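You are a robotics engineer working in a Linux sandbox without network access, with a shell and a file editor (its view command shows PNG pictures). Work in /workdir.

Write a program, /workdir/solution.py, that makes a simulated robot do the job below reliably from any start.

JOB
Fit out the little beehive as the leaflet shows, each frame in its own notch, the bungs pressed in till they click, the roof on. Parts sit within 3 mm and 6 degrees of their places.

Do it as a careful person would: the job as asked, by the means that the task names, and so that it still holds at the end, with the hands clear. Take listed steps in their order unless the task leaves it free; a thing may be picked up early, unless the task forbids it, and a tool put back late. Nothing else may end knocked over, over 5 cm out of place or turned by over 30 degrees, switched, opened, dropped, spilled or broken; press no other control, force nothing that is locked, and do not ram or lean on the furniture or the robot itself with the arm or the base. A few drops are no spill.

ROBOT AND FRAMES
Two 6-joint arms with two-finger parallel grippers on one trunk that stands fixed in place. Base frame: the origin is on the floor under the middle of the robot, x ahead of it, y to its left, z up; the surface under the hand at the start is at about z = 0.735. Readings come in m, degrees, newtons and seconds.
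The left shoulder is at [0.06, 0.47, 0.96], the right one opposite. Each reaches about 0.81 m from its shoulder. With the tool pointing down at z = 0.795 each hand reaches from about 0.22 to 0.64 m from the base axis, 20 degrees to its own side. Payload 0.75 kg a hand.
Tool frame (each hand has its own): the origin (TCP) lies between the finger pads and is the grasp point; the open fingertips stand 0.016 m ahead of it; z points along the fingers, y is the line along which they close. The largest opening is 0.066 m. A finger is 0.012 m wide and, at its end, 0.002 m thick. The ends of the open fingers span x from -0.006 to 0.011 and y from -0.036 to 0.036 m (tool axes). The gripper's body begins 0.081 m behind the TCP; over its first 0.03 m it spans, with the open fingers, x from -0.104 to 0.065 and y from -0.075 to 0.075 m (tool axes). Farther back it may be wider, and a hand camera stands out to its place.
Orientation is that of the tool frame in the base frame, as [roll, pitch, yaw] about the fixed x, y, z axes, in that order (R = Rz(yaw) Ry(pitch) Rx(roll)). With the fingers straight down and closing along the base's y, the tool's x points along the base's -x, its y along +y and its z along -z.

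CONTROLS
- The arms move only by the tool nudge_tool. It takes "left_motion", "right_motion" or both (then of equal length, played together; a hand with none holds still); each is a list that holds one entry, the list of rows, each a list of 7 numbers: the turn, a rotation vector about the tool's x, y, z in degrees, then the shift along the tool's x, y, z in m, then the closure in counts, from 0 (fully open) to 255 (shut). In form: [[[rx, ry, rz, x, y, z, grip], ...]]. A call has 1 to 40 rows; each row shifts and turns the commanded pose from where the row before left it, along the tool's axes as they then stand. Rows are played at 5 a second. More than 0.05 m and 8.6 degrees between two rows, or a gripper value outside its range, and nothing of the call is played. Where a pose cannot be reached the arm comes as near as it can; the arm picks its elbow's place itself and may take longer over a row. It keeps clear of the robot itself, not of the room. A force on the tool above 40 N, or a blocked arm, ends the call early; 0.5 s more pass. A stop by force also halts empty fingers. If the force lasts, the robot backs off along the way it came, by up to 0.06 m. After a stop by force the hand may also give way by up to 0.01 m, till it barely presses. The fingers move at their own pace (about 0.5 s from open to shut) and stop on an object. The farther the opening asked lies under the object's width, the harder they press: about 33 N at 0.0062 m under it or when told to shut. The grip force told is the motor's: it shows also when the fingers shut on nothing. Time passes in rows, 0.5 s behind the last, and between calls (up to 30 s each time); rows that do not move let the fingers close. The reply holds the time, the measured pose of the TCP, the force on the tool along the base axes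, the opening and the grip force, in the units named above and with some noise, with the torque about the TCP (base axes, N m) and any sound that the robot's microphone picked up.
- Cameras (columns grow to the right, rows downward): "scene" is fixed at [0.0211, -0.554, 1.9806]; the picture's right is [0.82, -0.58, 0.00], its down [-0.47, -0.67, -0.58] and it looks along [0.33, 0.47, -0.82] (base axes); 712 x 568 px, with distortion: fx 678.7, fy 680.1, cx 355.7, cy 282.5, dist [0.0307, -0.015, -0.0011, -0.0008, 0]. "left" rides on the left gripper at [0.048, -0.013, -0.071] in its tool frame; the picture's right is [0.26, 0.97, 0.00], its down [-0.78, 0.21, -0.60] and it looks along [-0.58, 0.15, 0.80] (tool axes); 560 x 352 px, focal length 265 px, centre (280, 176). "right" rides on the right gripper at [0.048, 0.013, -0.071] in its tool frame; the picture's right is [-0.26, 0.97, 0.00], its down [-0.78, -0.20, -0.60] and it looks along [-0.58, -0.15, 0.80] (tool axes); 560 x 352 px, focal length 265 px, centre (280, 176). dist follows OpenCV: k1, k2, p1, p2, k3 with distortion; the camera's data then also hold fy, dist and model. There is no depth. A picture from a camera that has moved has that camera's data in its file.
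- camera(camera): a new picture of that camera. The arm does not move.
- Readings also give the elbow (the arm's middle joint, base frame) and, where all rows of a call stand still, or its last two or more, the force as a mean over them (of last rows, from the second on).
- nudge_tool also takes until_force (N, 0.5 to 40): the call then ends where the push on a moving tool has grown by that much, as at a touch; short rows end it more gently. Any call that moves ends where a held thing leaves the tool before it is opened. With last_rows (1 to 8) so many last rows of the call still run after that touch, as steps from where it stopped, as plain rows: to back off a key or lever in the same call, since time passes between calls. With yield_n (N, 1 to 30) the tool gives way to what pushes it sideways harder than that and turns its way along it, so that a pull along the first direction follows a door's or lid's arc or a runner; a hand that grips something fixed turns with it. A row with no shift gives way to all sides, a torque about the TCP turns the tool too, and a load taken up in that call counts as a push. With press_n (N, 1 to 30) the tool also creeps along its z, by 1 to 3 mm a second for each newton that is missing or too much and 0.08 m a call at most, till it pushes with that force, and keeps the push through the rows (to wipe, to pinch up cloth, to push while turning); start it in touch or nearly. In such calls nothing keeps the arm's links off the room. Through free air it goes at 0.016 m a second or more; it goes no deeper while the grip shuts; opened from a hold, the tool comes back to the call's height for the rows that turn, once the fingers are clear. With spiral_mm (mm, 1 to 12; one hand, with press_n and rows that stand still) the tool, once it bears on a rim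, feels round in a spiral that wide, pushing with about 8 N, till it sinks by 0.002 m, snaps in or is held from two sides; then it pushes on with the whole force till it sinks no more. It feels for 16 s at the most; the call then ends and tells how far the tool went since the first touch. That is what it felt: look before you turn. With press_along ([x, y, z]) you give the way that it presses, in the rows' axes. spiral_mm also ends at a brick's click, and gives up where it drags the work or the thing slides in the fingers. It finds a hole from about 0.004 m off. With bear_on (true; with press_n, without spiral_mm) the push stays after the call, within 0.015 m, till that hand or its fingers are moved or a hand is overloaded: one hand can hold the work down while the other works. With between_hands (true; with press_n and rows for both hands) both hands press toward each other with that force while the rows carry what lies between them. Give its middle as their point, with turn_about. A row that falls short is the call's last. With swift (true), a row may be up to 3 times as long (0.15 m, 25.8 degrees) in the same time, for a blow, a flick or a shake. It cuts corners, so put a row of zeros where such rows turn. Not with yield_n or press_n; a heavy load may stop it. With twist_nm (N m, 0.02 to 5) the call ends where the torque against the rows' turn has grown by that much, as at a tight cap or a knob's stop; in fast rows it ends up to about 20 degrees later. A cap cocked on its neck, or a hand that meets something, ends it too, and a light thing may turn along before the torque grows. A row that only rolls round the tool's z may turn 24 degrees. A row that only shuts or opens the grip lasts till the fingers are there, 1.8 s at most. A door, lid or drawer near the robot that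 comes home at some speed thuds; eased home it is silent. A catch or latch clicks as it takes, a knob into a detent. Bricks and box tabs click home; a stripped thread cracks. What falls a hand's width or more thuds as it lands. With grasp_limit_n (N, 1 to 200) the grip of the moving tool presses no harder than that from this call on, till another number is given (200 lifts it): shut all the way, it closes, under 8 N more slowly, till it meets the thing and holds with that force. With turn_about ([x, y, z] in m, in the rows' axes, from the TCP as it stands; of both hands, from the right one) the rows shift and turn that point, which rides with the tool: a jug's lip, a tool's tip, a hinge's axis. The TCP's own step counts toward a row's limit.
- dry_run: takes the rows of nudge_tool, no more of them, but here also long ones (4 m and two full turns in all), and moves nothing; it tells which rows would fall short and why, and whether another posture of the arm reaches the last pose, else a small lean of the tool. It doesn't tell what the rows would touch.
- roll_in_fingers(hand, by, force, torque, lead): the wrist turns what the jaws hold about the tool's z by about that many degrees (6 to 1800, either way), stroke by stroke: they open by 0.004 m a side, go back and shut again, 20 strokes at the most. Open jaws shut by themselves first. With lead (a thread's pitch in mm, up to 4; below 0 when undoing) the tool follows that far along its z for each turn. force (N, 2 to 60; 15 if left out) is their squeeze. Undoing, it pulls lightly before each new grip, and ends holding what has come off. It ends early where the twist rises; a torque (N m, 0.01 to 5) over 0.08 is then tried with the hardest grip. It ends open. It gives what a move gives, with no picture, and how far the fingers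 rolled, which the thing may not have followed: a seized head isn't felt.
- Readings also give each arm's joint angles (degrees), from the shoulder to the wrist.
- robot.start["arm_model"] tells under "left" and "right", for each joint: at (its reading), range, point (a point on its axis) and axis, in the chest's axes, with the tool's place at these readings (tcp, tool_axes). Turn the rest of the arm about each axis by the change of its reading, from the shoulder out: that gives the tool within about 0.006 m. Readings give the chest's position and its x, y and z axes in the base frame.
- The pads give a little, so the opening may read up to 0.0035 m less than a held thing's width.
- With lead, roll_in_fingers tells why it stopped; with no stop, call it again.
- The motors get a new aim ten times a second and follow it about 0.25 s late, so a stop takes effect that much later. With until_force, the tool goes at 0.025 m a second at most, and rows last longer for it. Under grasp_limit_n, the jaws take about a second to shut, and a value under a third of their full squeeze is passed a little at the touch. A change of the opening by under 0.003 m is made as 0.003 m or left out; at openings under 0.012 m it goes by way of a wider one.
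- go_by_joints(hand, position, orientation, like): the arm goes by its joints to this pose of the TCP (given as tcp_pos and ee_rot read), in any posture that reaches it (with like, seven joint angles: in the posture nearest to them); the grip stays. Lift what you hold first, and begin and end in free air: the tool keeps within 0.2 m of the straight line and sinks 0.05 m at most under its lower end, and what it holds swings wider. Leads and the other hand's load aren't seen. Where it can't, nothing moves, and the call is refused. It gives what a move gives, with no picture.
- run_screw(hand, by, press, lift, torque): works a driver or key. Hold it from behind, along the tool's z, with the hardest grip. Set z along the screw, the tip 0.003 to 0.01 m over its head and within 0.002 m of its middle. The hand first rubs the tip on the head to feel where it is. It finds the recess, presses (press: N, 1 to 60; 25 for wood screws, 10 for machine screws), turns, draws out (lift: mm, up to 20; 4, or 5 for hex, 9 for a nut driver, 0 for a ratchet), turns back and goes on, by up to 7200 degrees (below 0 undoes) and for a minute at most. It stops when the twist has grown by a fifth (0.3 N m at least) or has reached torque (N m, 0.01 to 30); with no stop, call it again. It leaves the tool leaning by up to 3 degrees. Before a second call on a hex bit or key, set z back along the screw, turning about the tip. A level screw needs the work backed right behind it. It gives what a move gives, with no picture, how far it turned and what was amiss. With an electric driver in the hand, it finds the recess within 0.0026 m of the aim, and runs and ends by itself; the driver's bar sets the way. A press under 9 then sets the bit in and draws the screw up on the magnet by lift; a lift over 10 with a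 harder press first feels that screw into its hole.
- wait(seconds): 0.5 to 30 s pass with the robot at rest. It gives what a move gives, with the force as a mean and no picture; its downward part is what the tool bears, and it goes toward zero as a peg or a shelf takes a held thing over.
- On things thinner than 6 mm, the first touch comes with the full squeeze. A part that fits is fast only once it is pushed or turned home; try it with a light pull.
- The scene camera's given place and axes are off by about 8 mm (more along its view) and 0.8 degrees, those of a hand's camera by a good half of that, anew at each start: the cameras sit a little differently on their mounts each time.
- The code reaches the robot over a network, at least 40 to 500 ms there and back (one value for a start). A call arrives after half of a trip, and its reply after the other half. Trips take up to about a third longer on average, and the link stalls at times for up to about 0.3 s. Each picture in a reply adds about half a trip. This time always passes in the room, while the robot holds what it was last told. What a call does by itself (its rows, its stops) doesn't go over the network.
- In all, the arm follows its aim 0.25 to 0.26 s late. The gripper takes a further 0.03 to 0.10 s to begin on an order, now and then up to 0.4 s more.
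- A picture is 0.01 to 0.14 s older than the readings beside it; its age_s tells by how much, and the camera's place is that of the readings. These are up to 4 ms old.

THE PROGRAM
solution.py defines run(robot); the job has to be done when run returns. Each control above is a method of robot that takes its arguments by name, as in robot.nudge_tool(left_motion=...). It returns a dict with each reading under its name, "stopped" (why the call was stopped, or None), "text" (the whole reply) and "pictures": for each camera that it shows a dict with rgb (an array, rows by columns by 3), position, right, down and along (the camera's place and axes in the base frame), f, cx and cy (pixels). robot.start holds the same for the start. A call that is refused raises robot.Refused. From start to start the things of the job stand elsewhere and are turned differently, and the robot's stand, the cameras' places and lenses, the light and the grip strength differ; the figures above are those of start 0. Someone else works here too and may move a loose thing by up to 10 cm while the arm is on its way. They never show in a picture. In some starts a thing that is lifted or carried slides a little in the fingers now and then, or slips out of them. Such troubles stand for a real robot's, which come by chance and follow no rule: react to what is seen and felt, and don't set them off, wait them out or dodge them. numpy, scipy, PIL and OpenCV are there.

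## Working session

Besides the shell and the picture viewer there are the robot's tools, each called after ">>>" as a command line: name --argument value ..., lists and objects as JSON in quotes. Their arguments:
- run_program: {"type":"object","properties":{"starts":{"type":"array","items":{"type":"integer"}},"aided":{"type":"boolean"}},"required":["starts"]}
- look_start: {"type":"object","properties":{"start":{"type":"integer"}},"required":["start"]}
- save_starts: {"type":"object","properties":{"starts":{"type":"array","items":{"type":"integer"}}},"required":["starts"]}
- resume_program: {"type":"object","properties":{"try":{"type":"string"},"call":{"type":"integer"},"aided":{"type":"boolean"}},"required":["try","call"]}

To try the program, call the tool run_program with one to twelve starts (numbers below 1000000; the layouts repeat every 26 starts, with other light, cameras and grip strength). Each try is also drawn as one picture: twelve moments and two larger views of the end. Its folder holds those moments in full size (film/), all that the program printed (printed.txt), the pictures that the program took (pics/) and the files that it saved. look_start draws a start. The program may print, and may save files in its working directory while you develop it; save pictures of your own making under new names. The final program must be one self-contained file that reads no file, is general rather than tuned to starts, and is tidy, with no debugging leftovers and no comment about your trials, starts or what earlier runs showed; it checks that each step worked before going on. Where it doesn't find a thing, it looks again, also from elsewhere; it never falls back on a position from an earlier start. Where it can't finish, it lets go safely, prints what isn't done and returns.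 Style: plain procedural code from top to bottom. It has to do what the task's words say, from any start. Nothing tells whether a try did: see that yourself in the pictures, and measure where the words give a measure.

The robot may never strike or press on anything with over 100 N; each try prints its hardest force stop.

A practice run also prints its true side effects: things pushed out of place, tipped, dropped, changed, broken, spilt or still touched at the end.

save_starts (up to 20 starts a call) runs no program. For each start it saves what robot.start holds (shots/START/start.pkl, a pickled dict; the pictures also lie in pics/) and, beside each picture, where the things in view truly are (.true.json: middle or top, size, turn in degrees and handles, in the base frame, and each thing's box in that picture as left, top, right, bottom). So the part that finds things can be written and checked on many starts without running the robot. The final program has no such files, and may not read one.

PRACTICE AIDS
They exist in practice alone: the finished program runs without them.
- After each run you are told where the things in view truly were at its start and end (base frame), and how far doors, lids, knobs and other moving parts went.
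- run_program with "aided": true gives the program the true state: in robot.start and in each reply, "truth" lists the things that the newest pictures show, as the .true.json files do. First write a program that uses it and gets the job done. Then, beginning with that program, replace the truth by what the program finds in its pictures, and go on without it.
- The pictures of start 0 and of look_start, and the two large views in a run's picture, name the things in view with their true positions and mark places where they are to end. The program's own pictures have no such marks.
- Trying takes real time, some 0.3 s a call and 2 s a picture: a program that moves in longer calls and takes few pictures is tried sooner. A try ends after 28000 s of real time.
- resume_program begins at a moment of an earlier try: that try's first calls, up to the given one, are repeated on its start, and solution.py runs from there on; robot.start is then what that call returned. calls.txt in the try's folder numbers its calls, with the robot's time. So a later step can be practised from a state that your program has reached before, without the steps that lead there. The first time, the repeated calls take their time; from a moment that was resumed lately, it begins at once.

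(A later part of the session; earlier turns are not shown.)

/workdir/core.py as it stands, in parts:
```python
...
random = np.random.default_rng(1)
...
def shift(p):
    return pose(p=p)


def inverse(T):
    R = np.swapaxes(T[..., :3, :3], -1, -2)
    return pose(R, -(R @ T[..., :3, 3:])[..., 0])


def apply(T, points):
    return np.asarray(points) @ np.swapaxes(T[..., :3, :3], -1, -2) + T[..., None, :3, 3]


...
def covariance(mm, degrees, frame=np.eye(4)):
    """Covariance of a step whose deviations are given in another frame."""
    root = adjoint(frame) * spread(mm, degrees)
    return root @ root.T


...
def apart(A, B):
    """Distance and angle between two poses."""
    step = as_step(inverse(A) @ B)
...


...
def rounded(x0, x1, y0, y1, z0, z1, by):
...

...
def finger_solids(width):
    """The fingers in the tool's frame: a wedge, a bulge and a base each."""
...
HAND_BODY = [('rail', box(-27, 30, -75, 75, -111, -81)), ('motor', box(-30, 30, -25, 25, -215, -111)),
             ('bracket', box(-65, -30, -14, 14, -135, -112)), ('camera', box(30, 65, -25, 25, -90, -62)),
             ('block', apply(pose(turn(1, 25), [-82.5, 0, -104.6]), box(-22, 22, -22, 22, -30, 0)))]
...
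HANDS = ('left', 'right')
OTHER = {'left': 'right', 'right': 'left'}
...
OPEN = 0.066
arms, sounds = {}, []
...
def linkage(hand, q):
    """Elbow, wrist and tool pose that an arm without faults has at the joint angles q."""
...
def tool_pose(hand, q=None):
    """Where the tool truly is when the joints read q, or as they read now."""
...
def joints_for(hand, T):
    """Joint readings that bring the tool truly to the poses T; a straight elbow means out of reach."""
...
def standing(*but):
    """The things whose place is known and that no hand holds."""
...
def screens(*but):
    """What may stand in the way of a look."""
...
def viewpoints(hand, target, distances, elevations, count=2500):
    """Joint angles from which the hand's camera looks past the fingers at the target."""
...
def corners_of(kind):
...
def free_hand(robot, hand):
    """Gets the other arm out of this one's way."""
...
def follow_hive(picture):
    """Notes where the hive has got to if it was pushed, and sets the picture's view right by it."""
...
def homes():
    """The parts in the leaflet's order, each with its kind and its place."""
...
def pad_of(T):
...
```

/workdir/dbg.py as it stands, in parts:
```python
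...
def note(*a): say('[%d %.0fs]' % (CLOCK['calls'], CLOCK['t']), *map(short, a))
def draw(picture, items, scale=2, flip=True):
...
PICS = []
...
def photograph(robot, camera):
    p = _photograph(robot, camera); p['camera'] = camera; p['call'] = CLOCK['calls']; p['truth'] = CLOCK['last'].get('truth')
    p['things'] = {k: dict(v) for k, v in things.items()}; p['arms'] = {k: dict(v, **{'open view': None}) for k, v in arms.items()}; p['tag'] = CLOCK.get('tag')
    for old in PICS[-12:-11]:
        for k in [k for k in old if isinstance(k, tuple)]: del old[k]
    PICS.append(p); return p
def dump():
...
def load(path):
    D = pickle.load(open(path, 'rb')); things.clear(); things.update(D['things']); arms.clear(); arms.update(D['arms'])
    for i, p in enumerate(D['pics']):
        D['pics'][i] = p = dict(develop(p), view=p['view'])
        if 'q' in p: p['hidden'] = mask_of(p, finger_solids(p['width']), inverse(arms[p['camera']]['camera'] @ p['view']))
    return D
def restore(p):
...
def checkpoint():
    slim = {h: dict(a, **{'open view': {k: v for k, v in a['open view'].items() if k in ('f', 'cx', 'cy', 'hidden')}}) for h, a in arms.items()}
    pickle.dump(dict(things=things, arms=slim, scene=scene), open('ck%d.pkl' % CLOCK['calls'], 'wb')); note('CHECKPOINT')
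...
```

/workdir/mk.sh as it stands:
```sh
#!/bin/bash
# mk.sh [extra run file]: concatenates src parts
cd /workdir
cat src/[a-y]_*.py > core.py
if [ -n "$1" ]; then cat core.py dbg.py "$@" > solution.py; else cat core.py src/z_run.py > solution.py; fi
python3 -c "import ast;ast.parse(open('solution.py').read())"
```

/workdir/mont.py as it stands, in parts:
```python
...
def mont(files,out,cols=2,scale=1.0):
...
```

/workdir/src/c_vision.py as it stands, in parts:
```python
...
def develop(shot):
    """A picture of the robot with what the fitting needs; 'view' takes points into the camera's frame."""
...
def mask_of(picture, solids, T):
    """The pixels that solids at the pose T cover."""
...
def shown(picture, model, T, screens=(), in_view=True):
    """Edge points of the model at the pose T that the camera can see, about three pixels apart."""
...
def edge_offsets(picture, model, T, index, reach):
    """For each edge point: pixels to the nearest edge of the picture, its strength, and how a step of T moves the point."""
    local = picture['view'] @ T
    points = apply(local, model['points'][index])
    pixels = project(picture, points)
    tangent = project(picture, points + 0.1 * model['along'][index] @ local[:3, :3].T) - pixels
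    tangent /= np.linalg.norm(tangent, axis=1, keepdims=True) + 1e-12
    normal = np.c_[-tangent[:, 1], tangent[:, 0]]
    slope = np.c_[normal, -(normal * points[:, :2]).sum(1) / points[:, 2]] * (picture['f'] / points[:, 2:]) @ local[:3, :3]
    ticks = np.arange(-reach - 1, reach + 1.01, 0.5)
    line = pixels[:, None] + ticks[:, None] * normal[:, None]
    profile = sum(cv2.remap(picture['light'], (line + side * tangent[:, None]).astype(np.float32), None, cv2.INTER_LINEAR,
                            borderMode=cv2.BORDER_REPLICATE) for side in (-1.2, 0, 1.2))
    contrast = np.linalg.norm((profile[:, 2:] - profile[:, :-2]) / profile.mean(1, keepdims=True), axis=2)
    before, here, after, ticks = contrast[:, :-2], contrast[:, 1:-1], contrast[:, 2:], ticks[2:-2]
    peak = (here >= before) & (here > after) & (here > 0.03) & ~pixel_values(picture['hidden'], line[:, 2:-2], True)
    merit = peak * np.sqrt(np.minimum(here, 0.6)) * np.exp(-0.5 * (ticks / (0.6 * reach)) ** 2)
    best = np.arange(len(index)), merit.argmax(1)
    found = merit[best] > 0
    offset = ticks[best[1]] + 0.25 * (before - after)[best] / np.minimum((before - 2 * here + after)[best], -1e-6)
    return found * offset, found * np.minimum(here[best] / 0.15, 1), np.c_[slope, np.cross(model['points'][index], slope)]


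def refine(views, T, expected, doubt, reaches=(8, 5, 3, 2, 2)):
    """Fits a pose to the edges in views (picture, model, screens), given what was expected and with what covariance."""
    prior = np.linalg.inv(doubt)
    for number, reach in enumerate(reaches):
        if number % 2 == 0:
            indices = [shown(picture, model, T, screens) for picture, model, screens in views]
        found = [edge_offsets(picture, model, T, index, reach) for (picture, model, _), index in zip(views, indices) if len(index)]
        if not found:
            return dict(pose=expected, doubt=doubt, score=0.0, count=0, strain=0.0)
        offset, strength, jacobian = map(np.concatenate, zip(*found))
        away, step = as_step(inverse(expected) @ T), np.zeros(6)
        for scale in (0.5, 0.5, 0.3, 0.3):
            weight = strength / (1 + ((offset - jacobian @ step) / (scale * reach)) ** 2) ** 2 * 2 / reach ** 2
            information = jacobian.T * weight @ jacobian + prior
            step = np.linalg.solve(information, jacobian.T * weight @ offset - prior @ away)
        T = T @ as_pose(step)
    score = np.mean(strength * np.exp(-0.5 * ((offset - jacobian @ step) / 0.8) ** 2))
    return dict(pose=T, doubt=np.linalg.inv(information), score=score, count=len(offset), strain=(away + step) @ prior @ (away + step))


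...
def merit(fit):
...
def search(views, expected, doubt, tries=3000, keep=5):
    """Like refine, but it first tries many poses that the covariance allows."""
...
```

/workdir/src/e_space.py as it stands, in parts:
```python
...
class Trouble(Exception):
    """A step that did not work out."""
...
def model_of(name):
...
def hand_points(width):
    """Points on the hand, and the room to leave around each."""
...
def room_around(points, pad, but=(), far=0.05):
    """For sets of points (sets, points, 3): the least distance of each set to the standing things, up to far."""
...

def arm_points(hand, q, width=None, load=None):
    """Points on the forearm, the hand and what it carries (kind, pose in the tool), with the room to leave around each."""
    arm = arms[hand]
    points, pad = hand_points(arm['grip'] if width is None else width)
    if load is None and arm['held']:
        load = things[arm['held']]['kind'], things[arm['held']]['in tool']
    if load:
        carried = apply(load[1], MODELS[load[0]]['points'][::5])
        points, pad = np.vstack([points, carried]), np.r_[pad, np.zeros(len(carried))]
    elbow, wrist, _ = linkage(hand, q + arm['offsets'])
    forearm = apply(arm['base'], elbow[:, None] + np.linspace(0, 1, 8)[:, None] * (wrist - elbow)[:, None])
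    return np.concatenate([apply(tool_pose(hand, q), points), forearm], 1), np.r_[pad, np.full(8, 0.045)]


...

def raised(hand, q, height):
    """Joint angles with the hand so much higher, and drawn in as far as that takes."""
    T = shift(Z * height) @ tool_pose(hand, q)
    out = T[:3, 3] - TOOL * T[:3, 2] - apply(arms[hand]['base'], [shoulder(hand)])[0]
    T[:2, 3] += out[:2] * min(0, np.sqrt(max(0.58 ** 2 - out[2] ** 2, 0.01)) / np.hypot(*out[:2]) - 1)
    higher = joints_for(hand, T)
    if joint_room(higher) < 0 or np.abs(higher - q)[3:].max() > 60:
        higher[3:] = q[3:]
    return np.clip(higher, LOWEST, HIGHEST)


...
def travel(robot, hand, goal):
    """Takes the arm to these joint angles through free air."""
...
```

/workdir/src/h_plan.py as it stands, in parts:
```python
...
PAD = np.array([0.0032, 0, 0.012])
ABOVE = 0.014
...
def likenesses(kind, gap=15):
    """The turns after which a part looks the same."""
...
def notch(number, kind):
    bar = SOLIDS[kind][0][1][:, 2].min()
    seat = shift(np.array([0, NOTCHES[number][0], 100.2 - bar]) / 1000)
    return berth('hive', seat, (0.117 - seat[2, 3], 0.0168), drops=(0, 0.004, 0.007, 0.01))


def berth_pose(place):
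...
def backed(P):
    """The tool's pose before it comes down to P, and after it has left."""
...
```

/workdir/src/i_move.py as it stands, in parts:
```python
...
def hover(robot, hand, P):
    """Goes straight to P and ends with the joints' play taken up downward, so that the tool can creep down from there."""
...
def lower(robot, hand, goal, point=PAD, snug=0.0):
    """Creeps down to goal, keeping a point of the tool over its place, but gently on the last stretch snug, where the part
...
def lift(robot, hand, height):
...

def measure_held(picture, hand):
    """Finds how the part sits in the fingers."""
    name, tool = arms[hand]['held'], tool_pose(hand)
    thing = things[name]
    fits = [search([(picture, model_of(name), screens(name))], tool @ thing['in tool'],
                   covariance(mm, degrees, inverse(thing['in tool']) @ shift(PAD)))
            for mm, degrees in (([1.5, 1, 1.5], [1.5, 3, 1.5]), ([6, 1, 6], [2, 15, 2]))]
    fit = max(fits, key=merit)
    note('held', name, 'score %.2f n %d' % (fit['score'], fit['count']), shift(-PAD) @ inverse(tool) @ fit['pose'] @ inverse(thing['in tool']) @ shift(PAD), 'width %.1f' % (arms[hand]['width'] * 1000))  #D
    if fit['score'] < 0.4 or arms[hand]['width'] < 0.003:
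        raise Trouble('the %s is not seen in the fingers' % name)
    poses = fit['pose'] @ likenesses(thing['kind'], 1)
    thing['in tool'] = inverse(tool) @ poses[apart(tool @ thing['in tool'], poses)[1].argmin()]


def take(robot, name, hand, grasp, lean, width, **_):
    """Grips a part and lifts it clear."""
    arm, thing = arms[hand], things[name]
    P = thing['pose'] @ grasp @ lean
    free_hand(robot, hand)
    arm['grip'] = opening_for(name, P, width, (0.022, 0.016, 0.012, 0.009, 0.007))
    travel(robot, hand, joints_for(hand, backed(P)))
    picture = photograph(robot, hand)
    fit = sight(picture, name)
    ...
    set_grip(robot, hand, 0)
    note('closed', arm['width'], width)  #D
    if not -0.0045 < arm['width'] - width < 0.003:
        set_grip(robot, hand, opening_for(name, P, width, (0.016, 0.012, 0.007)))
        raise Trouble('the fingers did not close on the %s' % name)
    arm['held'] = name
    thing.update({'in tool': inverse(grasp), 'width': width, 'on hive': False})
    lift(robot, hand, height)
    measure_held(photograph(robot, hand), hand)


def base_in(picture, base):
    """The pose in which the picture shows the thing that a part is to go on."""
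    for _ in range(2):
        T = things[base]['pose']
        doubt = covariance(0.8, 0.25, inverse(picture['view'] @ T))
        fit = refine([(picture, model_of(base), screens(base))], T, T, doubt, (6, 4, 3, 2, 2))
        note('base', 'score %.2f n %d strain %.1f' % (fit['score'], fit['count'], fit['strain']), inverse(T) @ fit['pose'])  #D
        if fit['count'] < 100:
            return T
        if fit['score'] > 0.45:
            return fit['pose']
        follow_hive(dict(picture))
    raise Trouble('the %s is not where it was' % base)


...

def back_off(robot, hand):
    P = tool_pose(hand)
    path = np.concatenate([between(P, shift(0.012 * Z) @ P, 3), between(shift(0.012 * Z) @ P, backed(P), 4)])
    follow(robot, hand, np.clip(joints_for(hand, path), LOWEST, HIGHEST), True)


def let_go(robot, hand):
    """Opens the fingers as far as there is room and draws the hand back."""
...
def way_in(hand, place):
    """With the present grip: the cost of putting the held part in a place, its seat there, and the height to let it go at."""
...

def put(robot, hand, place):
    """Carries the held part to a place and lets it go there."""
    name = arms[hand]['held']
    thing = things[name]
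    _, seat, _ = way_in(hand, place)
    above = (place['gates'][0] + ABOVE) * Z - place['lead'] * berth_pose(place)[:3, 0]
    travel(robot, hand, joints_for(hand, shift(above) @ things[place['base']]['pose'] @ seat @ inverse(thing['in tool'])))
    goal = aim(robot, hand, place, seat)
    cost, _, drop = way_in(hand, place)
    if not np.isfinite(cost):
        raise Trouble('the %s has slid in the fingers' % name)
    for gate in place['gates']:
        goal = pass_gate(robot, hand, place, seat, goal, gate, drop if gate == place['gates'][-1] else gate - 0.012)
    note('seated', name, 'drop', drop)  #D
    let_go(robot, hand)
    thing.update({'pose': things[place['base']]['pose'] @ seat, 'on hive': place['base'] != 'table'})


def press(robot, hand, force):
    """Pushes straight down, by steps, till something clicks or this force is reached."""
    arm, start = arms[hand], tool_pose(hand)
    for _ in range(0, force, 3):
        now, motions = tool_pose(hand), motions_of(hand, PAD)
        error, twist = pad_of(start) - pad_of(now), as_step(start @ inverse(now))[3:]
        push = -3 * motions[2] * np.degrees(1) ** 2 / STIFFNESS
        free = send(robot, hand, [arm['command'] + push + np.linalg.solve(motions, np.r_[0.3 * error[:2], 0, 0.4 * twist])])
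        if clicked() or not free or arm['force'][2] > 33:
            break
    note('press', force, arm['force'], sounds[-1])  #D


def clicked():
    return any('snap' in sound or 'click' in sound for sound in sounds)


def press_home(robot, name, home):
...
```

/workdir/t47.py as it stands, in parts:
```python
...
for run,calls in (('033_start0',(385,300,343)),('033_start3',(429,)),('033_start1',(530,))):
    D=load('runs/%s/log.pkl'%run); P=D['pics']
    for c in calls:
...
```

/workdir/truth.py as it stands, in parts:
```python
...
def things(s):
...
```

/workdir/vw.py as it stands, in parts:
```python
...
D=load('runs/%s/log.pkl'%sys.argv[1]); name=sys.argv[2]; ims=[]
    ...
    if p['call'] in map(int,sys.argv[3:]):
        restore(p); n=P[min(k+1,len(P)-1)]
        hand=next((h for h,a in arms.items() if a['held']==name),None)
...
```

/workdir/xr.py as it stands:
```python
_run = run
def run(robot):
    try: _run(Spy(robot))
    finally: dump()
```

```bash
cd /workdir && grep -h "start5 bung\|start0 block\|start8 block\|start17 bung\|start14 block" v/o1.txt v/o2.txt; cat v/o1.txt v/o2.txt | grep -o "^.* bad \['0.[6-9].*" | grep -v "t0.[0-2]" | cut -c1-150; python3 -c "
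from truth import things
print([t for t in things(5) if 'bung' in t['name']])"
```

```text
019_start0 block 3s err 2.1 tilt 100/[100] | good ['0.76 n380 t1.00 up-0.2'] bad ['0.38 n391 t0.98 up0.1']
019_start14 block 2s err 0.3 tilt 1/[0] | good ['0.71 n201 t1.00 up1.0'] bad ['0.47 n187 t0.94 up1.0']
019_start17 bung 3s err 1.1 tilt 3/[91, 0] | good ['0.81 n158 t0.83 up1.0'] bad ['0.65 n48 t0.90 up-1.0']
019_start17 bung 3s err 0.8 tilt 92/[91, 0] | good ['0.75 n108 t0.80 up-0.0'] bad ['0.65 n48 t0.90 up-1.0']
019_start5 bung 3s err 2.0 tilt 2/[0, 0] | good ['0.75 n134 t0.94 up1.0'] bad ['0.41 n137 t0.46 up0.1']
019_start5 bung 3s NOT FOUND | good ['0.70 n131 t0.83 up1.0'] bad ['0.49 n148 t1.00 up1.0']
019_start8 block 4s err 0.7 tilt 90/[90] | good ['0.66 n420 t0.91 up0.0'] bad ['0.42 n431 t0.76 up-0.0']
033_start0 block 3s err 2.4 tilt 100/[100] | good ['0.80 n245 t1.00 up-0.2'] bad ['0.40 n259 t0.96 up0.0']
019_start1 roof 5s err 1.4 tilt 0/[0] | good ['0.77 n828 t1.00 up1.0'] bad ['0.60 n845 t1.00 up1.0']
019_start1 feeder 3s err 0.7 tilt 0/[0] | good ['0.77 n675 t1.00 up1.0'] bad ['0.65 n639 t1.00 up1.0']
019_start13 roof 5s err 1.4 tilt 0/[0] | good ['0.82 n759 t1.00 up1.0'] bad ['0.64 n742 t1.00 up1.0']
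019_start13 feeder 4s err 1.0 tilt 0/[0] | good ['0.86 n582 t1.00 up1.0'] bad ['0.64 n555 t1.00 up1.0']
019_start14 feeder 4s err 0.6 tilt 0/[0] | good ['0.85 n563 t1.00 up1.0'] bad ['0.65 n633 t1.00 up1.0']
019_start17 roof 6s err 2.9 tilt 1/[0] | good ['0.75 n1386 t0.97 up1.0'] bad ['0.62 n1236 t0.98 up1.0']
019_start17 crown 6s err 0.9 tilt 2/[2] | good ['0.86 n1509 t0.94 up1.0'] bad ['0.63 n1465 t0.94 up1.0']
019_start17 bung 3s err 1.1 tilt 3/[91, 0] | good ['0.81 n158 t0.83 up1.0'] bad ['0.65 n48 t0.90 up-1.0']
019_start17 bung 3s err 0.8 tilt 92/[91, 0] | good ['0.75 n108 t0.80 up-0.0'] bad ['0.65 n48 t0.90 up-1.0']
019_start20 feeder 3s err 1.1 tilt 0/[0] | good ['0.81 n537 t1.00 up1.0'] bad ['0.63 n595 t1.00 up1.0']
019_start20 crown 6s err 0.7 tilt 2/[2] | good ['0.82 n1741 t0.97 up1.0'] bad ['0.61 n1745 t0.95 up1.0']
019_start21 roof 5s err 1.0 tilt 0/[0] | good ['0.80 n1196 t1.00 up1.0'] bad ['0.64 n1214 t1.00 up1.0']
019_start21 crown 7s err 1.1 tilt 3/[3] | good ['0.86 n1239 t0.98 up1.0'] bad ['0.60 n1189 t0.95 up1.0']
019_start21 bung 3s err 1.2 tilt 1/[0, 0] | good ['0.76 n155 t0.99 up1.0'] bad ['0.60 n81 t1.00 up0.0']
019_start21 bung 3s err 0.8 tilt 2/[0, 0] | good ['0.78 n111 t1.00 up1.0'] bad ['0.60 n81 t1.00 up0.0']
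019_start23 feeder 4s err 1.0 tilt 0/[0] | good ['0.81 n696 t1.00 up1.0'] bad ['0.66 n676 t1.00 up1.0']
019_start23 crown 7s err 0.9 tilt 2/[2] | good ['0.80 n1220 t1.00 up1.0'] bad ['0.63 n1212 t1.00 up1.0']
019_start3 roof 5s err 0.9 tilt 0/[0] | good ['0.79 n1098 t0.99 up1.0'] bad ['0.60 n1156 t0.99 up1.0']
019_start3 feeder 4s err 0.4 tilt 0/[0] | good ['0.78 n594 t1.00 up1.0'] bad ['0.60 n609 t1.00 up1.0']
032_start2 roof 6s err 2.2 tilt 0/[0] | good ['0.80 n1949 t1.00 up1.0'] bad ['0.65 n1860 t1.00 up1.0']
032_start2 feeder 4s err 1.7 tilt 0/[0] | good ['0.90 n932 t1.00 up1.0'] bad ['0.74 n985 t1.00 up1.0']
032_start2 crown 8s err 3.2 tilt 0/[0] | good ['0.82 n2510 t0.95 up1.0'] bad ['0.60 n2500 t0.90 up1.0']
032_start3 feeder 4s err 0.6 tilt 1/[0] | good ['0.83 n817 t1.00 up1.0'] bad ['0.64 n784 t1.00 up1.0']
032_start4 feeder 5s err 0.5 tilt 0/[0] | good ['0.81 n890 t0.76 up1.0'] bad ['0.66 n909 t0.76 up1.0']
032_start4 crown 8s err 0.8 tilt 2/[2] | good ['0.89 n1682 t1.00 up1.0'] bad ['0.65 n1706 t1.00 up1.0']
032_start7 feeder 5s err 0.7 tilt 1/[0] | good ['0.79 n1179 t1.00 up1.0'] bad ['0.64 n1186 t1.00 up1.0']
032_start7 crown 9s err 0.9 tilt 2/[2] | good ['0.87 n2485 t0.96 up1.0'] bad ['0.61 n2482 t0.82 up1.0']
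032_start9 feeder 4s err 1.2 tilt 0/[0] | good ['0.89 n882 t1.00 up1.0'] bad ['0.69 n884 t1.00 up1.0']
033_start0 feeder 4s err 0.5 tilt 0/[0] | good ['0.68 n1069 t1.00 up1.0'] bad ['0.60 n1053 t1.00 up1.0']
033_start1 feeder 6s err 1.1 tilt 1/[0] | good ['0.88 n1157 t1.00 up1.0'] bad ['0.73 n1147 t1.00 up1.0']
033_start1 bung 4s err 0.8 tilt 2/[0, 0] | good ['0.76 n275 t0.89 up1.0'] bad ['0.65 n126 t1.00 up-0.0']
033_start1 bung 4s err 1.0 tilt 2/[0, 0] | good ['0.72 n212 t0.96 up1.0'] bad ['0.65 n126 t1.00 up-0.0']
033_start2 roof 7s err 2.7 tilt 0/[0] | good ['0.77 n1936 t1.00 up1.0'] bad ['0.62 n1877 t1.00 up1.0']
033_start2 feeder 5s err 2.0 tilt 0/[0] | good ['0.90 n922 t1.00 up1.0'] bad ['0.78 n861 t1.00 up1.0']
033_start3 feeder 6s err 0.1 tilt 0/[0] | good ['0.84 n904 t1.00 up1.0'] bad ['0.65 n888 t1.00 up1.0']
033_start9 feeder 4s err 1.6 tilt 0/[0] | good ['0.82 n1037 t1.00 up1.0'] bad ['0.71 n1020 t1.00 up1.0']
[{'name': 'feed hole bung', 'centre': [0.485, -0.3, 0.755], 'size': [0.028, 0.028, 0.022], 'yaw': -90.0, 'tilt': 0, 'foot_top_z': [0.744, 0.766]}, {'name': 'feed hole bung', 'centre': [0.423, -0.333, 0.755], 'size': [0.028, 0.028, 0.022], 'yaw': -172.0, 'tilt': 0, 'foot_top_z': [0.744, 0.766], 'box': [479, 178, 492, 191]}]
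```

```bash
cd /workdir && python3 - <<'EOF'
s=open('src/c_vision.py').read()
s=s.replace('''    """For each edge point: pixels to the nearest edge of the picture, its strength, and how a step of T moves the point."""''',
'''    """For each edge point: pixels to the nearest edge of the picture, its strength, how a step of T moves the point,
    and the variance of the offset, which counts in that real edges are rounded."""''')
s=s.replace('''    return found * offset, found * np.minimum(here[best] / 0.15, 1), np.c_[slope, np.cross(model['points'][index], slope)]
''','''    return (found * offset, found * np.minimum(here[best] / 0.15, 1), np.c_[slope, np.cross(model['points'][index], slope)],
            reach ** 2 / 2 + (0.0015 * picture['f'] / points[:, 2]) ** 2)
''')
s=s.replace("offset, strength, jacobian = map","offset, strength, jacobian, variance = map")
s=s.replace("** 2) ** 2 * 2 / reach ** 2","** 2) ** 2 / variance")
open('src/c_vision.py','w').write(s)
EOF
./mk.sh xr.py; (python3 t49.py > v/o1.txt & python3 t49.py '0.0015 * picture=>0.003 * picture' > v/o2.txt; wait); cat v/o1.txt v/o2.txt
```

```text
   032_start3/ 80 entrance block [13.6   0.07 -4.03] tilt 28.1 1
   032_start4/ 880 frame 1 [-3.32  0.8   0.13] tilt 7.2 6
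   033_start0/ 387 frame 3 [ 1.9  -3.33 -0.43] tilt 2.5 1
   033_start0/ 396 frame 3 [ 2.13 -3.14 -0.14] tilt 2.7 1
   033_start1/ 438 frame 1 [2.52 3.21 2.75] tilt 0.8 3
block     20 mean [ 0.7  0.2 -1.9  1.6] rms [3.1  0.53 2.16 6.1 ]
excluder  10 mean [-0.1  0.4 -3.  -1.9] rms [1.41 0.91 3.19 2.93]
feeder    3 mean [ 1.  -0.7 -0.8 -0.5] rms [1.19 0.72 0.87 1.3 ]
frame     157 mean [ 0.3  0.1 -0.1 -0. ] rms [1.06 0.85 1.33 1.07]
landing   8 mean [-0.   0.  -0.3  0.2] rms [0.41 0.47 0.57 0.35]
   032_start2/ 699 frame 2 [3.62 0.78 4.3 ] tilt 2.2 2
   032_start4/ 595 frame 3 [ 3.35 -0.81  4.43] tilt 4.9 5
   032_start4/ 889 frame 1 [-0.88  2.99  0.79] tilt 5.0 2
   033_start0/ 683 frame 3 [3.52 0.45 5.19] tilt 5.3 1
   033_start0/ 685 frame 3 [3.86 0.12 5.62] tilt 1.4 4
   033_start0/ 694 frame 3 [ 3.79 -0.81  5.8 ] tilt 1.3 5
   033_start0/ 918 frame 1 [-1.27 -2.76  2.01] tilt 2.8 1
   033_start0/ 1022 queen excluder [ 3.14 -0.34 -1.96] tilt 12.6 19
fail runs/033_start1/log.pkl 312
fail runs/033_start1/log.pkl 314
fail runs/033_start1/log.pkl 323
   033_start1/ 438 frame 1 [1.7  2.86 1.54] tilt 0.8 3
block     18 mean [ 0.1  0.2 -0.8  0.2] rms [0.59 0.58 1.16 0.64]
excluder  10 mean [ 0.7  0.4 -1.1 -1.1] rms [1.37 0.87 1.41 2.29]
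feeder    2 mean [ 0.5 -0.7 -0.3 -0.3] rms [0.46 0.72 0.31 0.91]
frame     147 mean [0.3 0.1 0.2 0.1] rms [1.07 0.83 1.39 1.11]
landing   8 mean [-0.   0.1 -0.3  0.2] rms [0.38 0.48 0.57 0.39]
```

```bash
cd /workdir && A="fit = max(fits, key=merit)
    note('held'=>fit = fits[int(0.8 * merit(fits[1]) > merit(fits[0]))]
    note('held'"; (python3 t49.py "$A" > v/o1.txt & python3 t49.py "$A" '0.0015 * picture=>0.0022 * picture' > v/o2.txt; wait); cat v/o1.txt v/o2.txt
```

```text
   032_start3/ 80 entrance block [ 5.02 -0.29 -0.15] tilt 2.9 1
   032_start4/ 851 frame 1 [-3.87  0.6  -2.52] tilt 4.7 3
   032_start4/ 880 frame 1 [-3.32  0.8   0.13] tilt 7.2 6
   033_start0/ 387 frame 3 [ 1.91 -3.39 -0.28] tilt 2.6 1
   033_start0/ 396 frame 3 [ 2.11 -3.15 -0.08] tilt 2.7 1
   033_start0/ 704 frame 3 [-3.23  0.51  0.25] tilt 1.5 3
   033_start1/ 438 frame 1 [1.74 2.97 1.73] tilt 1.0 3
block     20 mean [ 0.5  0.1 -0.9  0.1] rms [1.3  0.52 1.58 0.77]
excluder  10 mean [ 0.2  0.4 -1.4 -0.5] rms [0.94 0.93 1.85 1.52]
feeder    3 mean [ 0.5 -0.7  0.3  1.1] rms [0.77 0.77 0.3  1.11]
frame     157 mean [0.1 0.2 0.  0.1] rms [1.03 0.84 1.2  0.99]
landing   8 mean [-0.   0.  -0.3 -0. ] rms [0.43 0.48 0.55 0.65]
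   032_start4/ 91 entrance block [-2.69  0.18 -1.68] tilt 7.8 1
   032_start4/ 841 frame 1 [-1.1   2.78 -0.14] tilt 6.9 4
   032_start4/ 851 frame 1 [-0.45  3.75  0.16] tilt 7.2 3
   032_start4/ 889 frame 1 [-0.87  2.95  0.74] tilt 5.1 2
   033_start0/ 387 frame 3 [ 1.75 -3.25 -0.74] tilt 2.5 1
   033_start0/ 396 frame 3 [ 1.88 -3.02 -0.52] tilt 2.7 1
   033_start1/ 514 queen excluder [ 3.91  0.24 -2.19] tilt 2.0 1
block     20 mean [ 0.2  0.1 -0.7  0.4] rms [0.84 0.52 1.06 1.61]
excluder  10 mean [ 0.6  0.4 -0.9 -0. ] rms [1.47 0.91 1.37 1.38]
feeder    3 mean [ 0.5 -0.7  0.3  1.4] rms [0.82 0.77 0.34 1.39]
frame     156 mean [0.2 0.2 0.2 0.2] rms [0.91 0.96 1.2  1.12]
landing   7 mean [-0.   0.  -0.4  0.1] rms [0.44 0.5  0.6  0.7 ]
```

```bash
cd /workdir && grep -n "clearance(\|arm_points(" src/*.py | cut -c1-160; python3 - <<'EOF'
s=open('src/e_space.py').read()
old=s[s.index("def arm_points("):s.index("def raised(")]
new='''def arm_points(hand, q, width=None):
    """Points on the forearm, the hand and what it carries, with the room to leave around each."""
    arm = arms[hand]
    points, pad = hand_points(arm['grip'] if width is None else width)
    if arm['held']:
        carried = apply(things[arm['held']]['in tool'], model_of(arm['held'])['points'][::5])
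        points, pad = np.vstack([points, carried]), np.r_[pad, np.zeros(len(carried))]
    elbow, wrist, _ = linkage(hand, q + arm['offsets'])
    forearm = apply(arm['base'], elbow[:, None] + np.linspace(0, 1, 8)[:, None] * (wrist - elbow)[:, None])
    return np.concatenate([apply(tool_pose(hand, q), points), forearm], 1), np.r_[pad, np.full(8, 0.045)]


def clearance(hand, q, width=None, coming=()):
    """For each of many sets of joint angles: the least distance to the room and to the other arm, also at its coming angles."""
    points, pad = arm_points(hand, q, width)
    other, other_pad = arm_points(OTHER[hand], np.array([arms[OTHER[hand]]['q'], *coming]))
    gap, nearest = KDTree(other.reshape(-1, 3)).query(points[:, ::-3], distance_upper_bound=0.15)
    gap -= other_pad[nearest % len(other_pad)] + pad[::-3] + 0.03
    return np.minimum(room_around(points, pad), gap.min(1))


'''
s=s.replace(old,new)
open('src/e_space.py','w').write(s)

s=open('src/h_plan.py').read()
s=s.replace("(0.117 - seat[2, 3], 0.0168), drops","(0.117 - seat[2, 3], 0.1 - seat[2, 3], 0.0168), drops")
open('src/h_plan.py','w').write(s)

s=open('src/i_move.py').read()
old=s[s.index("def measure_held("):s.index("def take(")]
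new='''def measure_held(pictures, hand):
    """Finds how the part sits in the fingers."""
    name, tool = arms[hand]['held'], tool_pose(hand)
    thing, views = things[name], [(picture, model_of(name), screens(name)) for picture in pictures]
    fit, slid = (search(views, tool @ thing['in tool'], covariance(mm, degrees, inverse(thing['in tool']) @ shift(PAD)))
                 for mm, degrees in ((1.5, [1.5, 3, 1.5]), ([6, 1.5, 6], [2, 15, 2])))
    if 0.8 * merit(slid) > merit(fit):
        fit = slid
    note('held', name, len(pictures), 'score %.2f n %d' % (fit['score'], fit['count']), shift(-PAD) @ inverse(tool) @ fit['pose'] @ inverse(thing['in tool']) @ shift(PAD), 'width %.1f' % (arms[hand]['width'] * 1000), 'SLID' * (fit is slid))  #D
    if fit['score'] < 0.4 or arms[hand]['width'] < 0.003:
        raise Trouble('the %s is not seen in the fingers' % name)
    poses = fit['pose'] @ likenesses(thing['kind'], 1)
    thing['in tool'] = inverse(tool) @ poses[apart(tool @ thing['in tool'], poses)[1].argmin()]


'''
s=s.replace(old,new)
s=s.replace("measure_held(photograph(robot, hand), hand)","measure_held([photograph(robot, hand)], hand)")
old=s[s.index("def base_in("):s.index("def back_off(")]
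new='''def watch(robot, hand, goal, base):
    """Brings the other hand's camera to where it sees from the side how the held part goes onto base, if it can."""
    other, name = OTHER[hand], arms[hand]['held']
    stages = [(model_of(name), tool @ things[name]['in tool'], tool) for tool in (tool_pose(hand), goal)]
    stages.append((model_of(base), things[base]['pose'], goal))
    coming = joints_for(hand, np.array([goal, backed(goal)]))
    q = viewpoints(other, (stages[0][1][:3, 3] + stages[1][1][:3, 3]) / 2 + 0.02 * Z, (0.19, 0.3), (20, 55))[:200]
    q = q[clearance(other, q, OPEN, coming) > 0.02][:50]
    scores = np.ones(len(q))
    for number, camera in enumerate(tool_pose(other, q) @ arms[other]['camera']):
        for model, T, tool in stages:
            picture = dict(arms[other]['open view'], view=inverse(camera))
            picture['hidden'] = picture['hidden'] | mask_of(picture, finger_solids(arms[hand]['width']) + HAND_BODY, tool)
            scores[number] *= len(shown(picture, model, T, screens(name, base) + [(model_of(name), tool @ things[name]['in tool']),
                                                                                  stages[2][:2]]))
        scores[number] *= 0.1 + (camera[:3, 2] @ goal[:3, 1]) ** 2
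    note('watch', len(q), *([tool_pose(other, q[scores.argmax()]) @ arms[other]['camera']] if len(q) else []))  #D
    if scores.any():
        arms[other]['grip'] = OPEN
        travel(robot, other, q[scores.argmax()])
    return scores.any()


def base_in(picture, base):
    """The pose in which the picture shows the thing that a part is to go on, or None if too little of it shows."""
    for _ in range(2):
        T = things[base]['pose']
        doubt = covariance(0.8, 0.25, inverse(picture['view'] @ T)) + covariance([0.7, 0.7, 0], [0, 0, 0.3])
        fit = refine([(picture, model_of(base), screens(base))], T, T, doubt, (6, 4, 3, 2, 2))
        note('base', 'score %.2f n %d strain %.1f' % (fit['score'], fit['count'], fit['strain']), inverse(T) @ fit['pose'])  #D
        if fit['count'] < 100:
            return None
        if fit['score'] > 0.45:
            return fit['pose']
        follow_hive(dict(picture))
    raise Trouble('the %s is not where it was' % base)


def aim(robot, hand, watched, base, seat):
    """Looks at the held part and at the thing base that it is to go on; returns the tool's pose that seats it."""
    own = photograph(robot, hand)
    side = photograph(robot, OTHER[hand]) if watched else None
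    in_side = base_in(side, base) if watched else None
    in_own = base_in(own, base) if base != 'table' else None
    T = things[base]['pose'] if in_own is None else in_own
    if in_side is None:
        measure_held([own], hand)
    else:
        side['view'] = side['view'] @ in_side @ inverse(T)
        measure_held([side] if in_own is None else [side, own], hand)
    return T @ seat @ inverse(things[arms[hand]['held']]['in tool'])


def heights_over(hand, goal):
    """How far the held part's corners are above where they are with the tool at goal."""
    thing = things[arms[hand]['held']]
    return apply(tool_pose(hand) - goal, apply(thing['in tool'], corners_of(thing['kind'])))[:, 2]


'''
s=s.replace(old,new)
old=s[s.index("def put("):s.index("def press(")]
new='''def put(robot, hand, place):
    """Carries the held part to a place, lowers it through one narrow mouth after the other, and lets it go."""
    name, base, gates = arms[hand]['held'], place['base'], list(place['gates'])
    thing, front = things[name], -place['lead'] * berth_pose(place)[:3, 0]
    _, seat, _ = way_in(hand, place)
    goal = things[base]['pose'] @ seat @ inverse(thing['in tool'])
    free_hand(robot, hand)
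    travel(robot, hand, joints_for(hand, shift((gates[0] + ABOVE) * Z + front) @ goal))
    watched = base != 'table' and watch(robot, hand, goal, base)
    goal = aim(robot, hand, watched, base, seat)
    for attempt in range(6):
        cost, _, drop = way_in(hand, place)
        if not np.isfinite(cost):
            raise Trouble('the %s has slid in the fingers' % name)
        goal = shift(random.normal(size=3) * [1, 1, 0] * 0.0003 * max(attempt - 1, 0)) @ goal
        hover(robot, hand, shift((gates[0] + 0.012) * Z + 0.1 * front) @ goal)
        while gates:
            end = gates[0] - 0.008 if gates[1:] else drop or -0.002
            leading = apply(thing['in tool'], [(place['gates'][0] - gates[0]) * Z])[0]
            left = lower(robot, hand, shift(end * Z) @ goal, leading, gates[0] - 0.002 - end)
            goal = aim(robot, hand, watched, base, seat)
            heights = heights_over(hand, goal)
            note('gate', gates[0], 'end', end, 'left %.1f' % (left * 1000), 'heights %.1f %.1f' % (heights.min() * 1000, heights.max() * 1000), inverse(goal @ thing['in tool']) @ tool_pose(hand) @ thing['in tool'])  #D
            if heights.max() > max(end, 0) + np.clip((gates[0] - end) / 2, 0.003, 0.005):
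                break
            del gates[0]
        else:
            note('seated', name, 'drop', drop, 'attempt', attempt)  #D
            let_go(robot, hand)
            return thing.update({'pose': things[base]['pose'] @ seat, 'on hive': base != 'table'})
        lift(robot, hand, max(0.008, gates[0] + 0.008 - heights.min()))
    raise Trouble('the %s does not go into its place' % name)


'''
s=s.replace(old,new)
open('src/i_move.py','w').write(s)

s=open('dbg.py').read()
s=s.replace('''    for old in PICS[-12:-11]:
        for k in [k for k in old if isinstance(k, tuple)]: del old[k]
    PICS.append(p); return p''','''    PICS.append({k: v for k, v in p.items() if k not in ('light', 'hidden', 'hsv')}); return p''')
s=s.replace("if k in ('f', 'cx', 'cy', 'hidden')","if k in ('f', 'cx', 'cy', 'hidden', 'rgb')")
s=s.replace('''    for i, p in enumerate(D['pics']):
        D['pics'][i] = p = dict(develop(p), view=p['view'])
        if 'q' in p: p['hidden'] = mask_of(p, finger_solids(p['width']), inverse(arms[p['camera']]['camera'] @ p['view']))
    return D''','''    if len(D['pics']) < 20: D['pics'] = [ready(p) for p in D['pics']]
    return D
def ready(p):
    p = dict(develop(p), view=p['view']); a = p['arms']
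    if 'q' in p:
        p['hidden'] = mask_of(p, finger_solids(p['width']), inverse(a[p['camera']]['camera'] @ p['view']))
    keep = dict(arms); arms.update(a)
    for h in HANDS:
        if h != p['camera'] and (a[h]['held'] or p['camera'] == 'scene'): p['hidden'] |= mask_of(p, finger_solids(a[h]['width']) + HAND_BODY, tool_pose(h))
    arms.update(keep)
    return p''')
open('dbg.py','w').write(s)
s=open('vw.py').read()
s=s.replace("restore(p); n=","restore(p); p=ready(p); n=")
open('vw.py','w').write(s)
EOF
./mk.sh xr.py; cat runs/033_start1/notes.txt | grep -n "CHECKPOINT" | tr '\n' ' '
```

```text
src/e_space.py:59:def arm_points(hand, q, width=None, load=None):
src/e_space.py:73:def clearance(hand, q, width=None, load=None, but=()):
src/e_space.py:75:    points, pad = arm_points(hand, q, width, load)
src/e_space.py:76:    other, other_pad = arm_points(OTHER[hand], arms[OTHER[hand]]['q'][None])
src/e_space.py:97:    room = clearance(hand, q)
src/f_look.py:114:    candidates = candidates[clearance(hand, candidates, OPEN) > 0.04][:60]
src/g_find.py:165:        for one in q[room_around(*arm_points(hand, q, OPEN)) > 0.02][:120]:
src/j_job.py:40:            if clearance(hand, arm['q'][None])[0] < 0.012:
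16:[58 233s] CHECKPOINT 45:[121 413s] CHECKPOINT 74:[179 527s] CHECKPOINT 118:[258 649s] CHECKPOINT 163:[341 803s] CHECKPOINT 185:[384 876s] CHECKPOINT 207:[425 941s] CHECKPOINT 234:[471 1010s] CHECKPOINT 256:[518 1097s] CHECKPOINT 279:[561 1172s] CHECKPOINT 297:[594 1267s] CHECKPOINT 336:[682 1453s] CHECKPOINT 360:[743 1577s] CHECKPOINT 
```

```bash
cd /workdir && sed -i 's/q = viewpoints(other, (stages\[0\]\[1\]\[:3, 3\] + stages\[1\]\[1\]\[:3, 3\]) \/ 2 + 0.02 \* Z,/q = viewpoints(other, pad_of(tool_pose(hand) + goal) \/ 2 - 0.02 * Z,/' src/i_move.py && ./mk.sh xr.py && cat > t54.py <<'EOF'
import sys
exec(open('core.py').read()); exec(open('dbg.py').read())
from mont import mont
def note(*a): print(*map(short,a))
D=load('runs/%s/log.pkl'%sys.argv[1]); P=D['pics']; H={n:h for n,k,h in homes()}; done=set(); ims=[]
opens={h:ready([p for p in P if p['camera']==h][0]) for h in HANDS}
def travel(robot,hand,q): arms[hand]['q']=q
for k,p in enumerate(P):
    h=p['camera']
    if h in HANDS and p['arms'][h]['held'] and P[k-1]['arms'][h]['held']:
        restore(p); name=arms[h]['held']
        if name in done or np.abs(pad_of(tool_pose(h))-berth_pose(H[name])[:3,3])[:2].max()>0.06: continue
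        done.add(name)
        for g in HANDS: arms[g]['open view']=opens[g]
        _,seat,_=way_in(h,H[name]); goal=things[H[name]['base']]['pose']@seat@inverse(things[name]['in tool'])
        t=time.time(); ok=watch(None,h,goal,H[name]['base']); print(name,h,ok,'%.1fs'%(time.time()-t))
        o=OTHER[h]; pic=dict(opens[o],view=inverse(tool_pose(o)@arms[o]['camera'])); pic['hidden']=pic['hidden']|mask_of(pic,finger_solids(arms[h]['width'])+HAND_BODY,tool_pose(h))
        pic['rgb']=np.repeat((230-120*pic['hidden'])[...,None],3,2).astype(np.uint8)
        ims.append(draw(pic,[(model_of(name),tool_pose(h)@things[name]['in tool'])]+[(model_of(n),things[n]['pose']) for n in standing() if n=='hive' or things[n].get('on hive')],scale=0.8,flip=False))
mont(ims,'v/m.png',3)
EOF
python3 t54.py 033_start1
```

```text
watch 15 [ 427.7 -155.2  920.1  101.5   -6.4  165.6]
entrance block left True 0.3s
watch 21 [ 477.1 -154.5  934.1  139.   -49.4  132.3]
landing board left True 0.3s
watch 26 [ 504.3 -181.2 1061.1  113.2    6.   174.3]
frame 5 left True 0.4s
watch 22 [ 519.3 -151.1 1006.2  104.5   15.2 -179.1]
frame 4 left True 0.4s
watch 19 [ 585.4 -131.3 1016.5  106.4   26.5 -153.7]
frame 3 left True 0.4s
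watch 32 [ 576.1  -70.1 1012.3 -140.5   12.1    0. ]
frame 2 left True 0.6s
watch 31 [ 510.7  -72.3 1034.7 -139.4    0.7   -9.3]
frame 1 left True 0.6s
watch 24 [ 608.4  229.1  988.1 -169.6  -62.3 -134.3]
queen excluder right True 0.4s
watch 24 [ 636.1  154.1  974.1  160.5  -64.8 -112.1]
feeder right True 0.4s
watch 3 [ 503.2 -159.3 1036.9  129.5  -44.8  121.6]
crown board left True 0.1s
watch 50 [ 438.8  -27.1 1071.6  142.3  -41.5   86.4]
first bung left True 0.5s
watch 26 [531.6 205.9 977.7 103.5 -24.3  -7.1]
second bung right True 0.3s
watch 50 [ 328.1  121.6 1009.5 -139.2  -38.1  -80.5]
roof left True 0.9s
```

View /workdir/v/m.png

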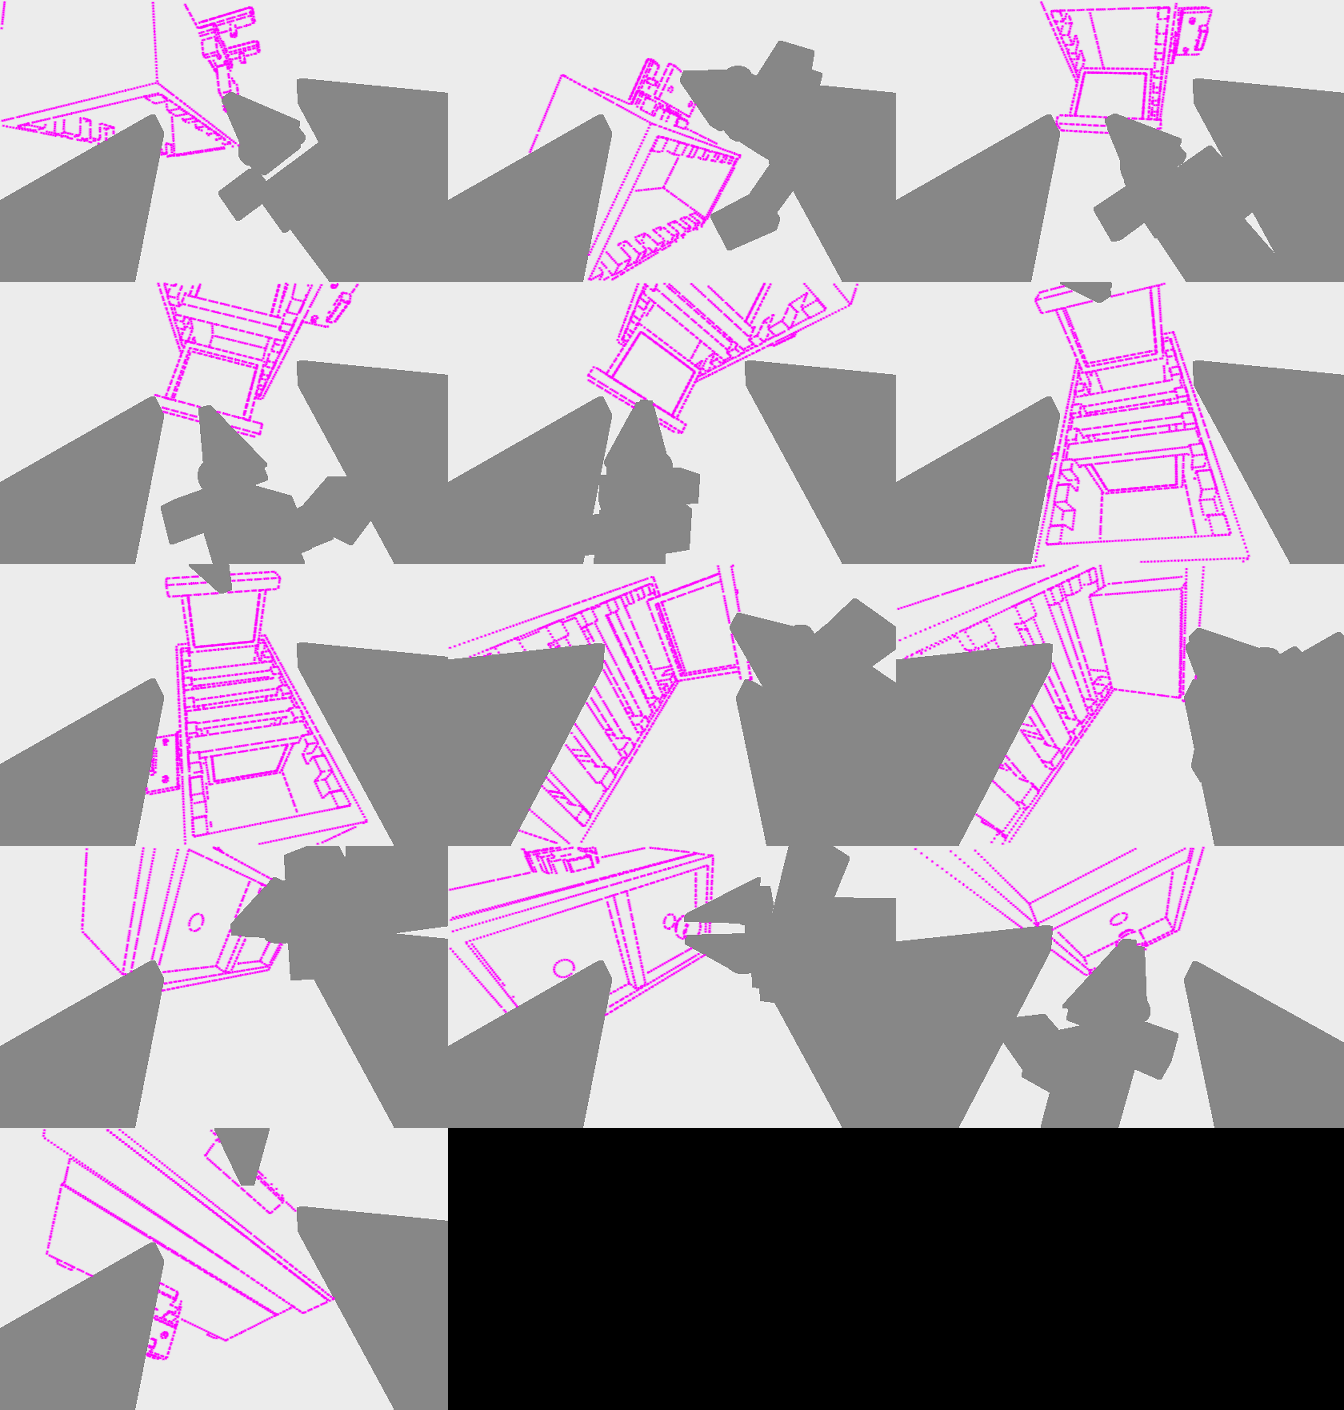

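```bash
cd /workdir && python3 - <<'EOF'
s=open('src/i_move.py').read()
s=s.replace("(0.19, 0.3), (20, 55))[:200]","(0.19, 0.34), (20, 55), 12000)[:600]").replace("> 0.02][:50]","> 0.02][:120]")
open('src/i_move.py','w').write(s)
EOF
./mk.sh xr.py; python3 t54.py 033_start1 | tr '\n' ' '
```

```text
watch 105 [ 429.  -144.9  953.   108.8    6.   173.2] entrance block left True 1.9s watch 120 [266.2 -63.7 939.5 121.2  31.  159.4] landing board left True 1.6s watch 103 [ 553.2 -170.8 1036.2  111.1    8.  -171.4] frame 5 left True 1.5s watch 120 [ 532.8 -129.  1001.1 -156.4  -45.5   34.4] frame 4 left True 2.0s watch 120 [ 538.4 -107.3  985.6 -140.4  -36.6   19.8] frame 3 left True 2.2s watch 120 [ 510.3 -102.2 1029.7 -139.1   -3.9   -6.5] frame 2 left True 2.1s watch 120 [440.9 -48.2 993.3 175.3 -64.3  50.1] frame 1 left True 2.2s watch 95 [ 575.7  219.6 1059.3  119.3  -28.7  -32.7] queen excluder right True 1.7s watch 110 [ 592.3  206.7 1004.8  165.6  -62.3 -102.3] feeder right True 1.9s watch 60 [ 465.4 -201.9  972.8   95.9   22.7  172. ] crown board left True 1.4s watch 120 [ 397.8    2.3 1056.3  129.   -36.8   91.1] first bung left True 1.2s watch 120 [ 548.4  208.3 1003.7  106.2   -8.5   -3.7] second bung right True 1.1s watch 120 [ 328.8   78.1 1015.6 -135.6  -20.8  -79.9] roof left True 2.2s 
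```

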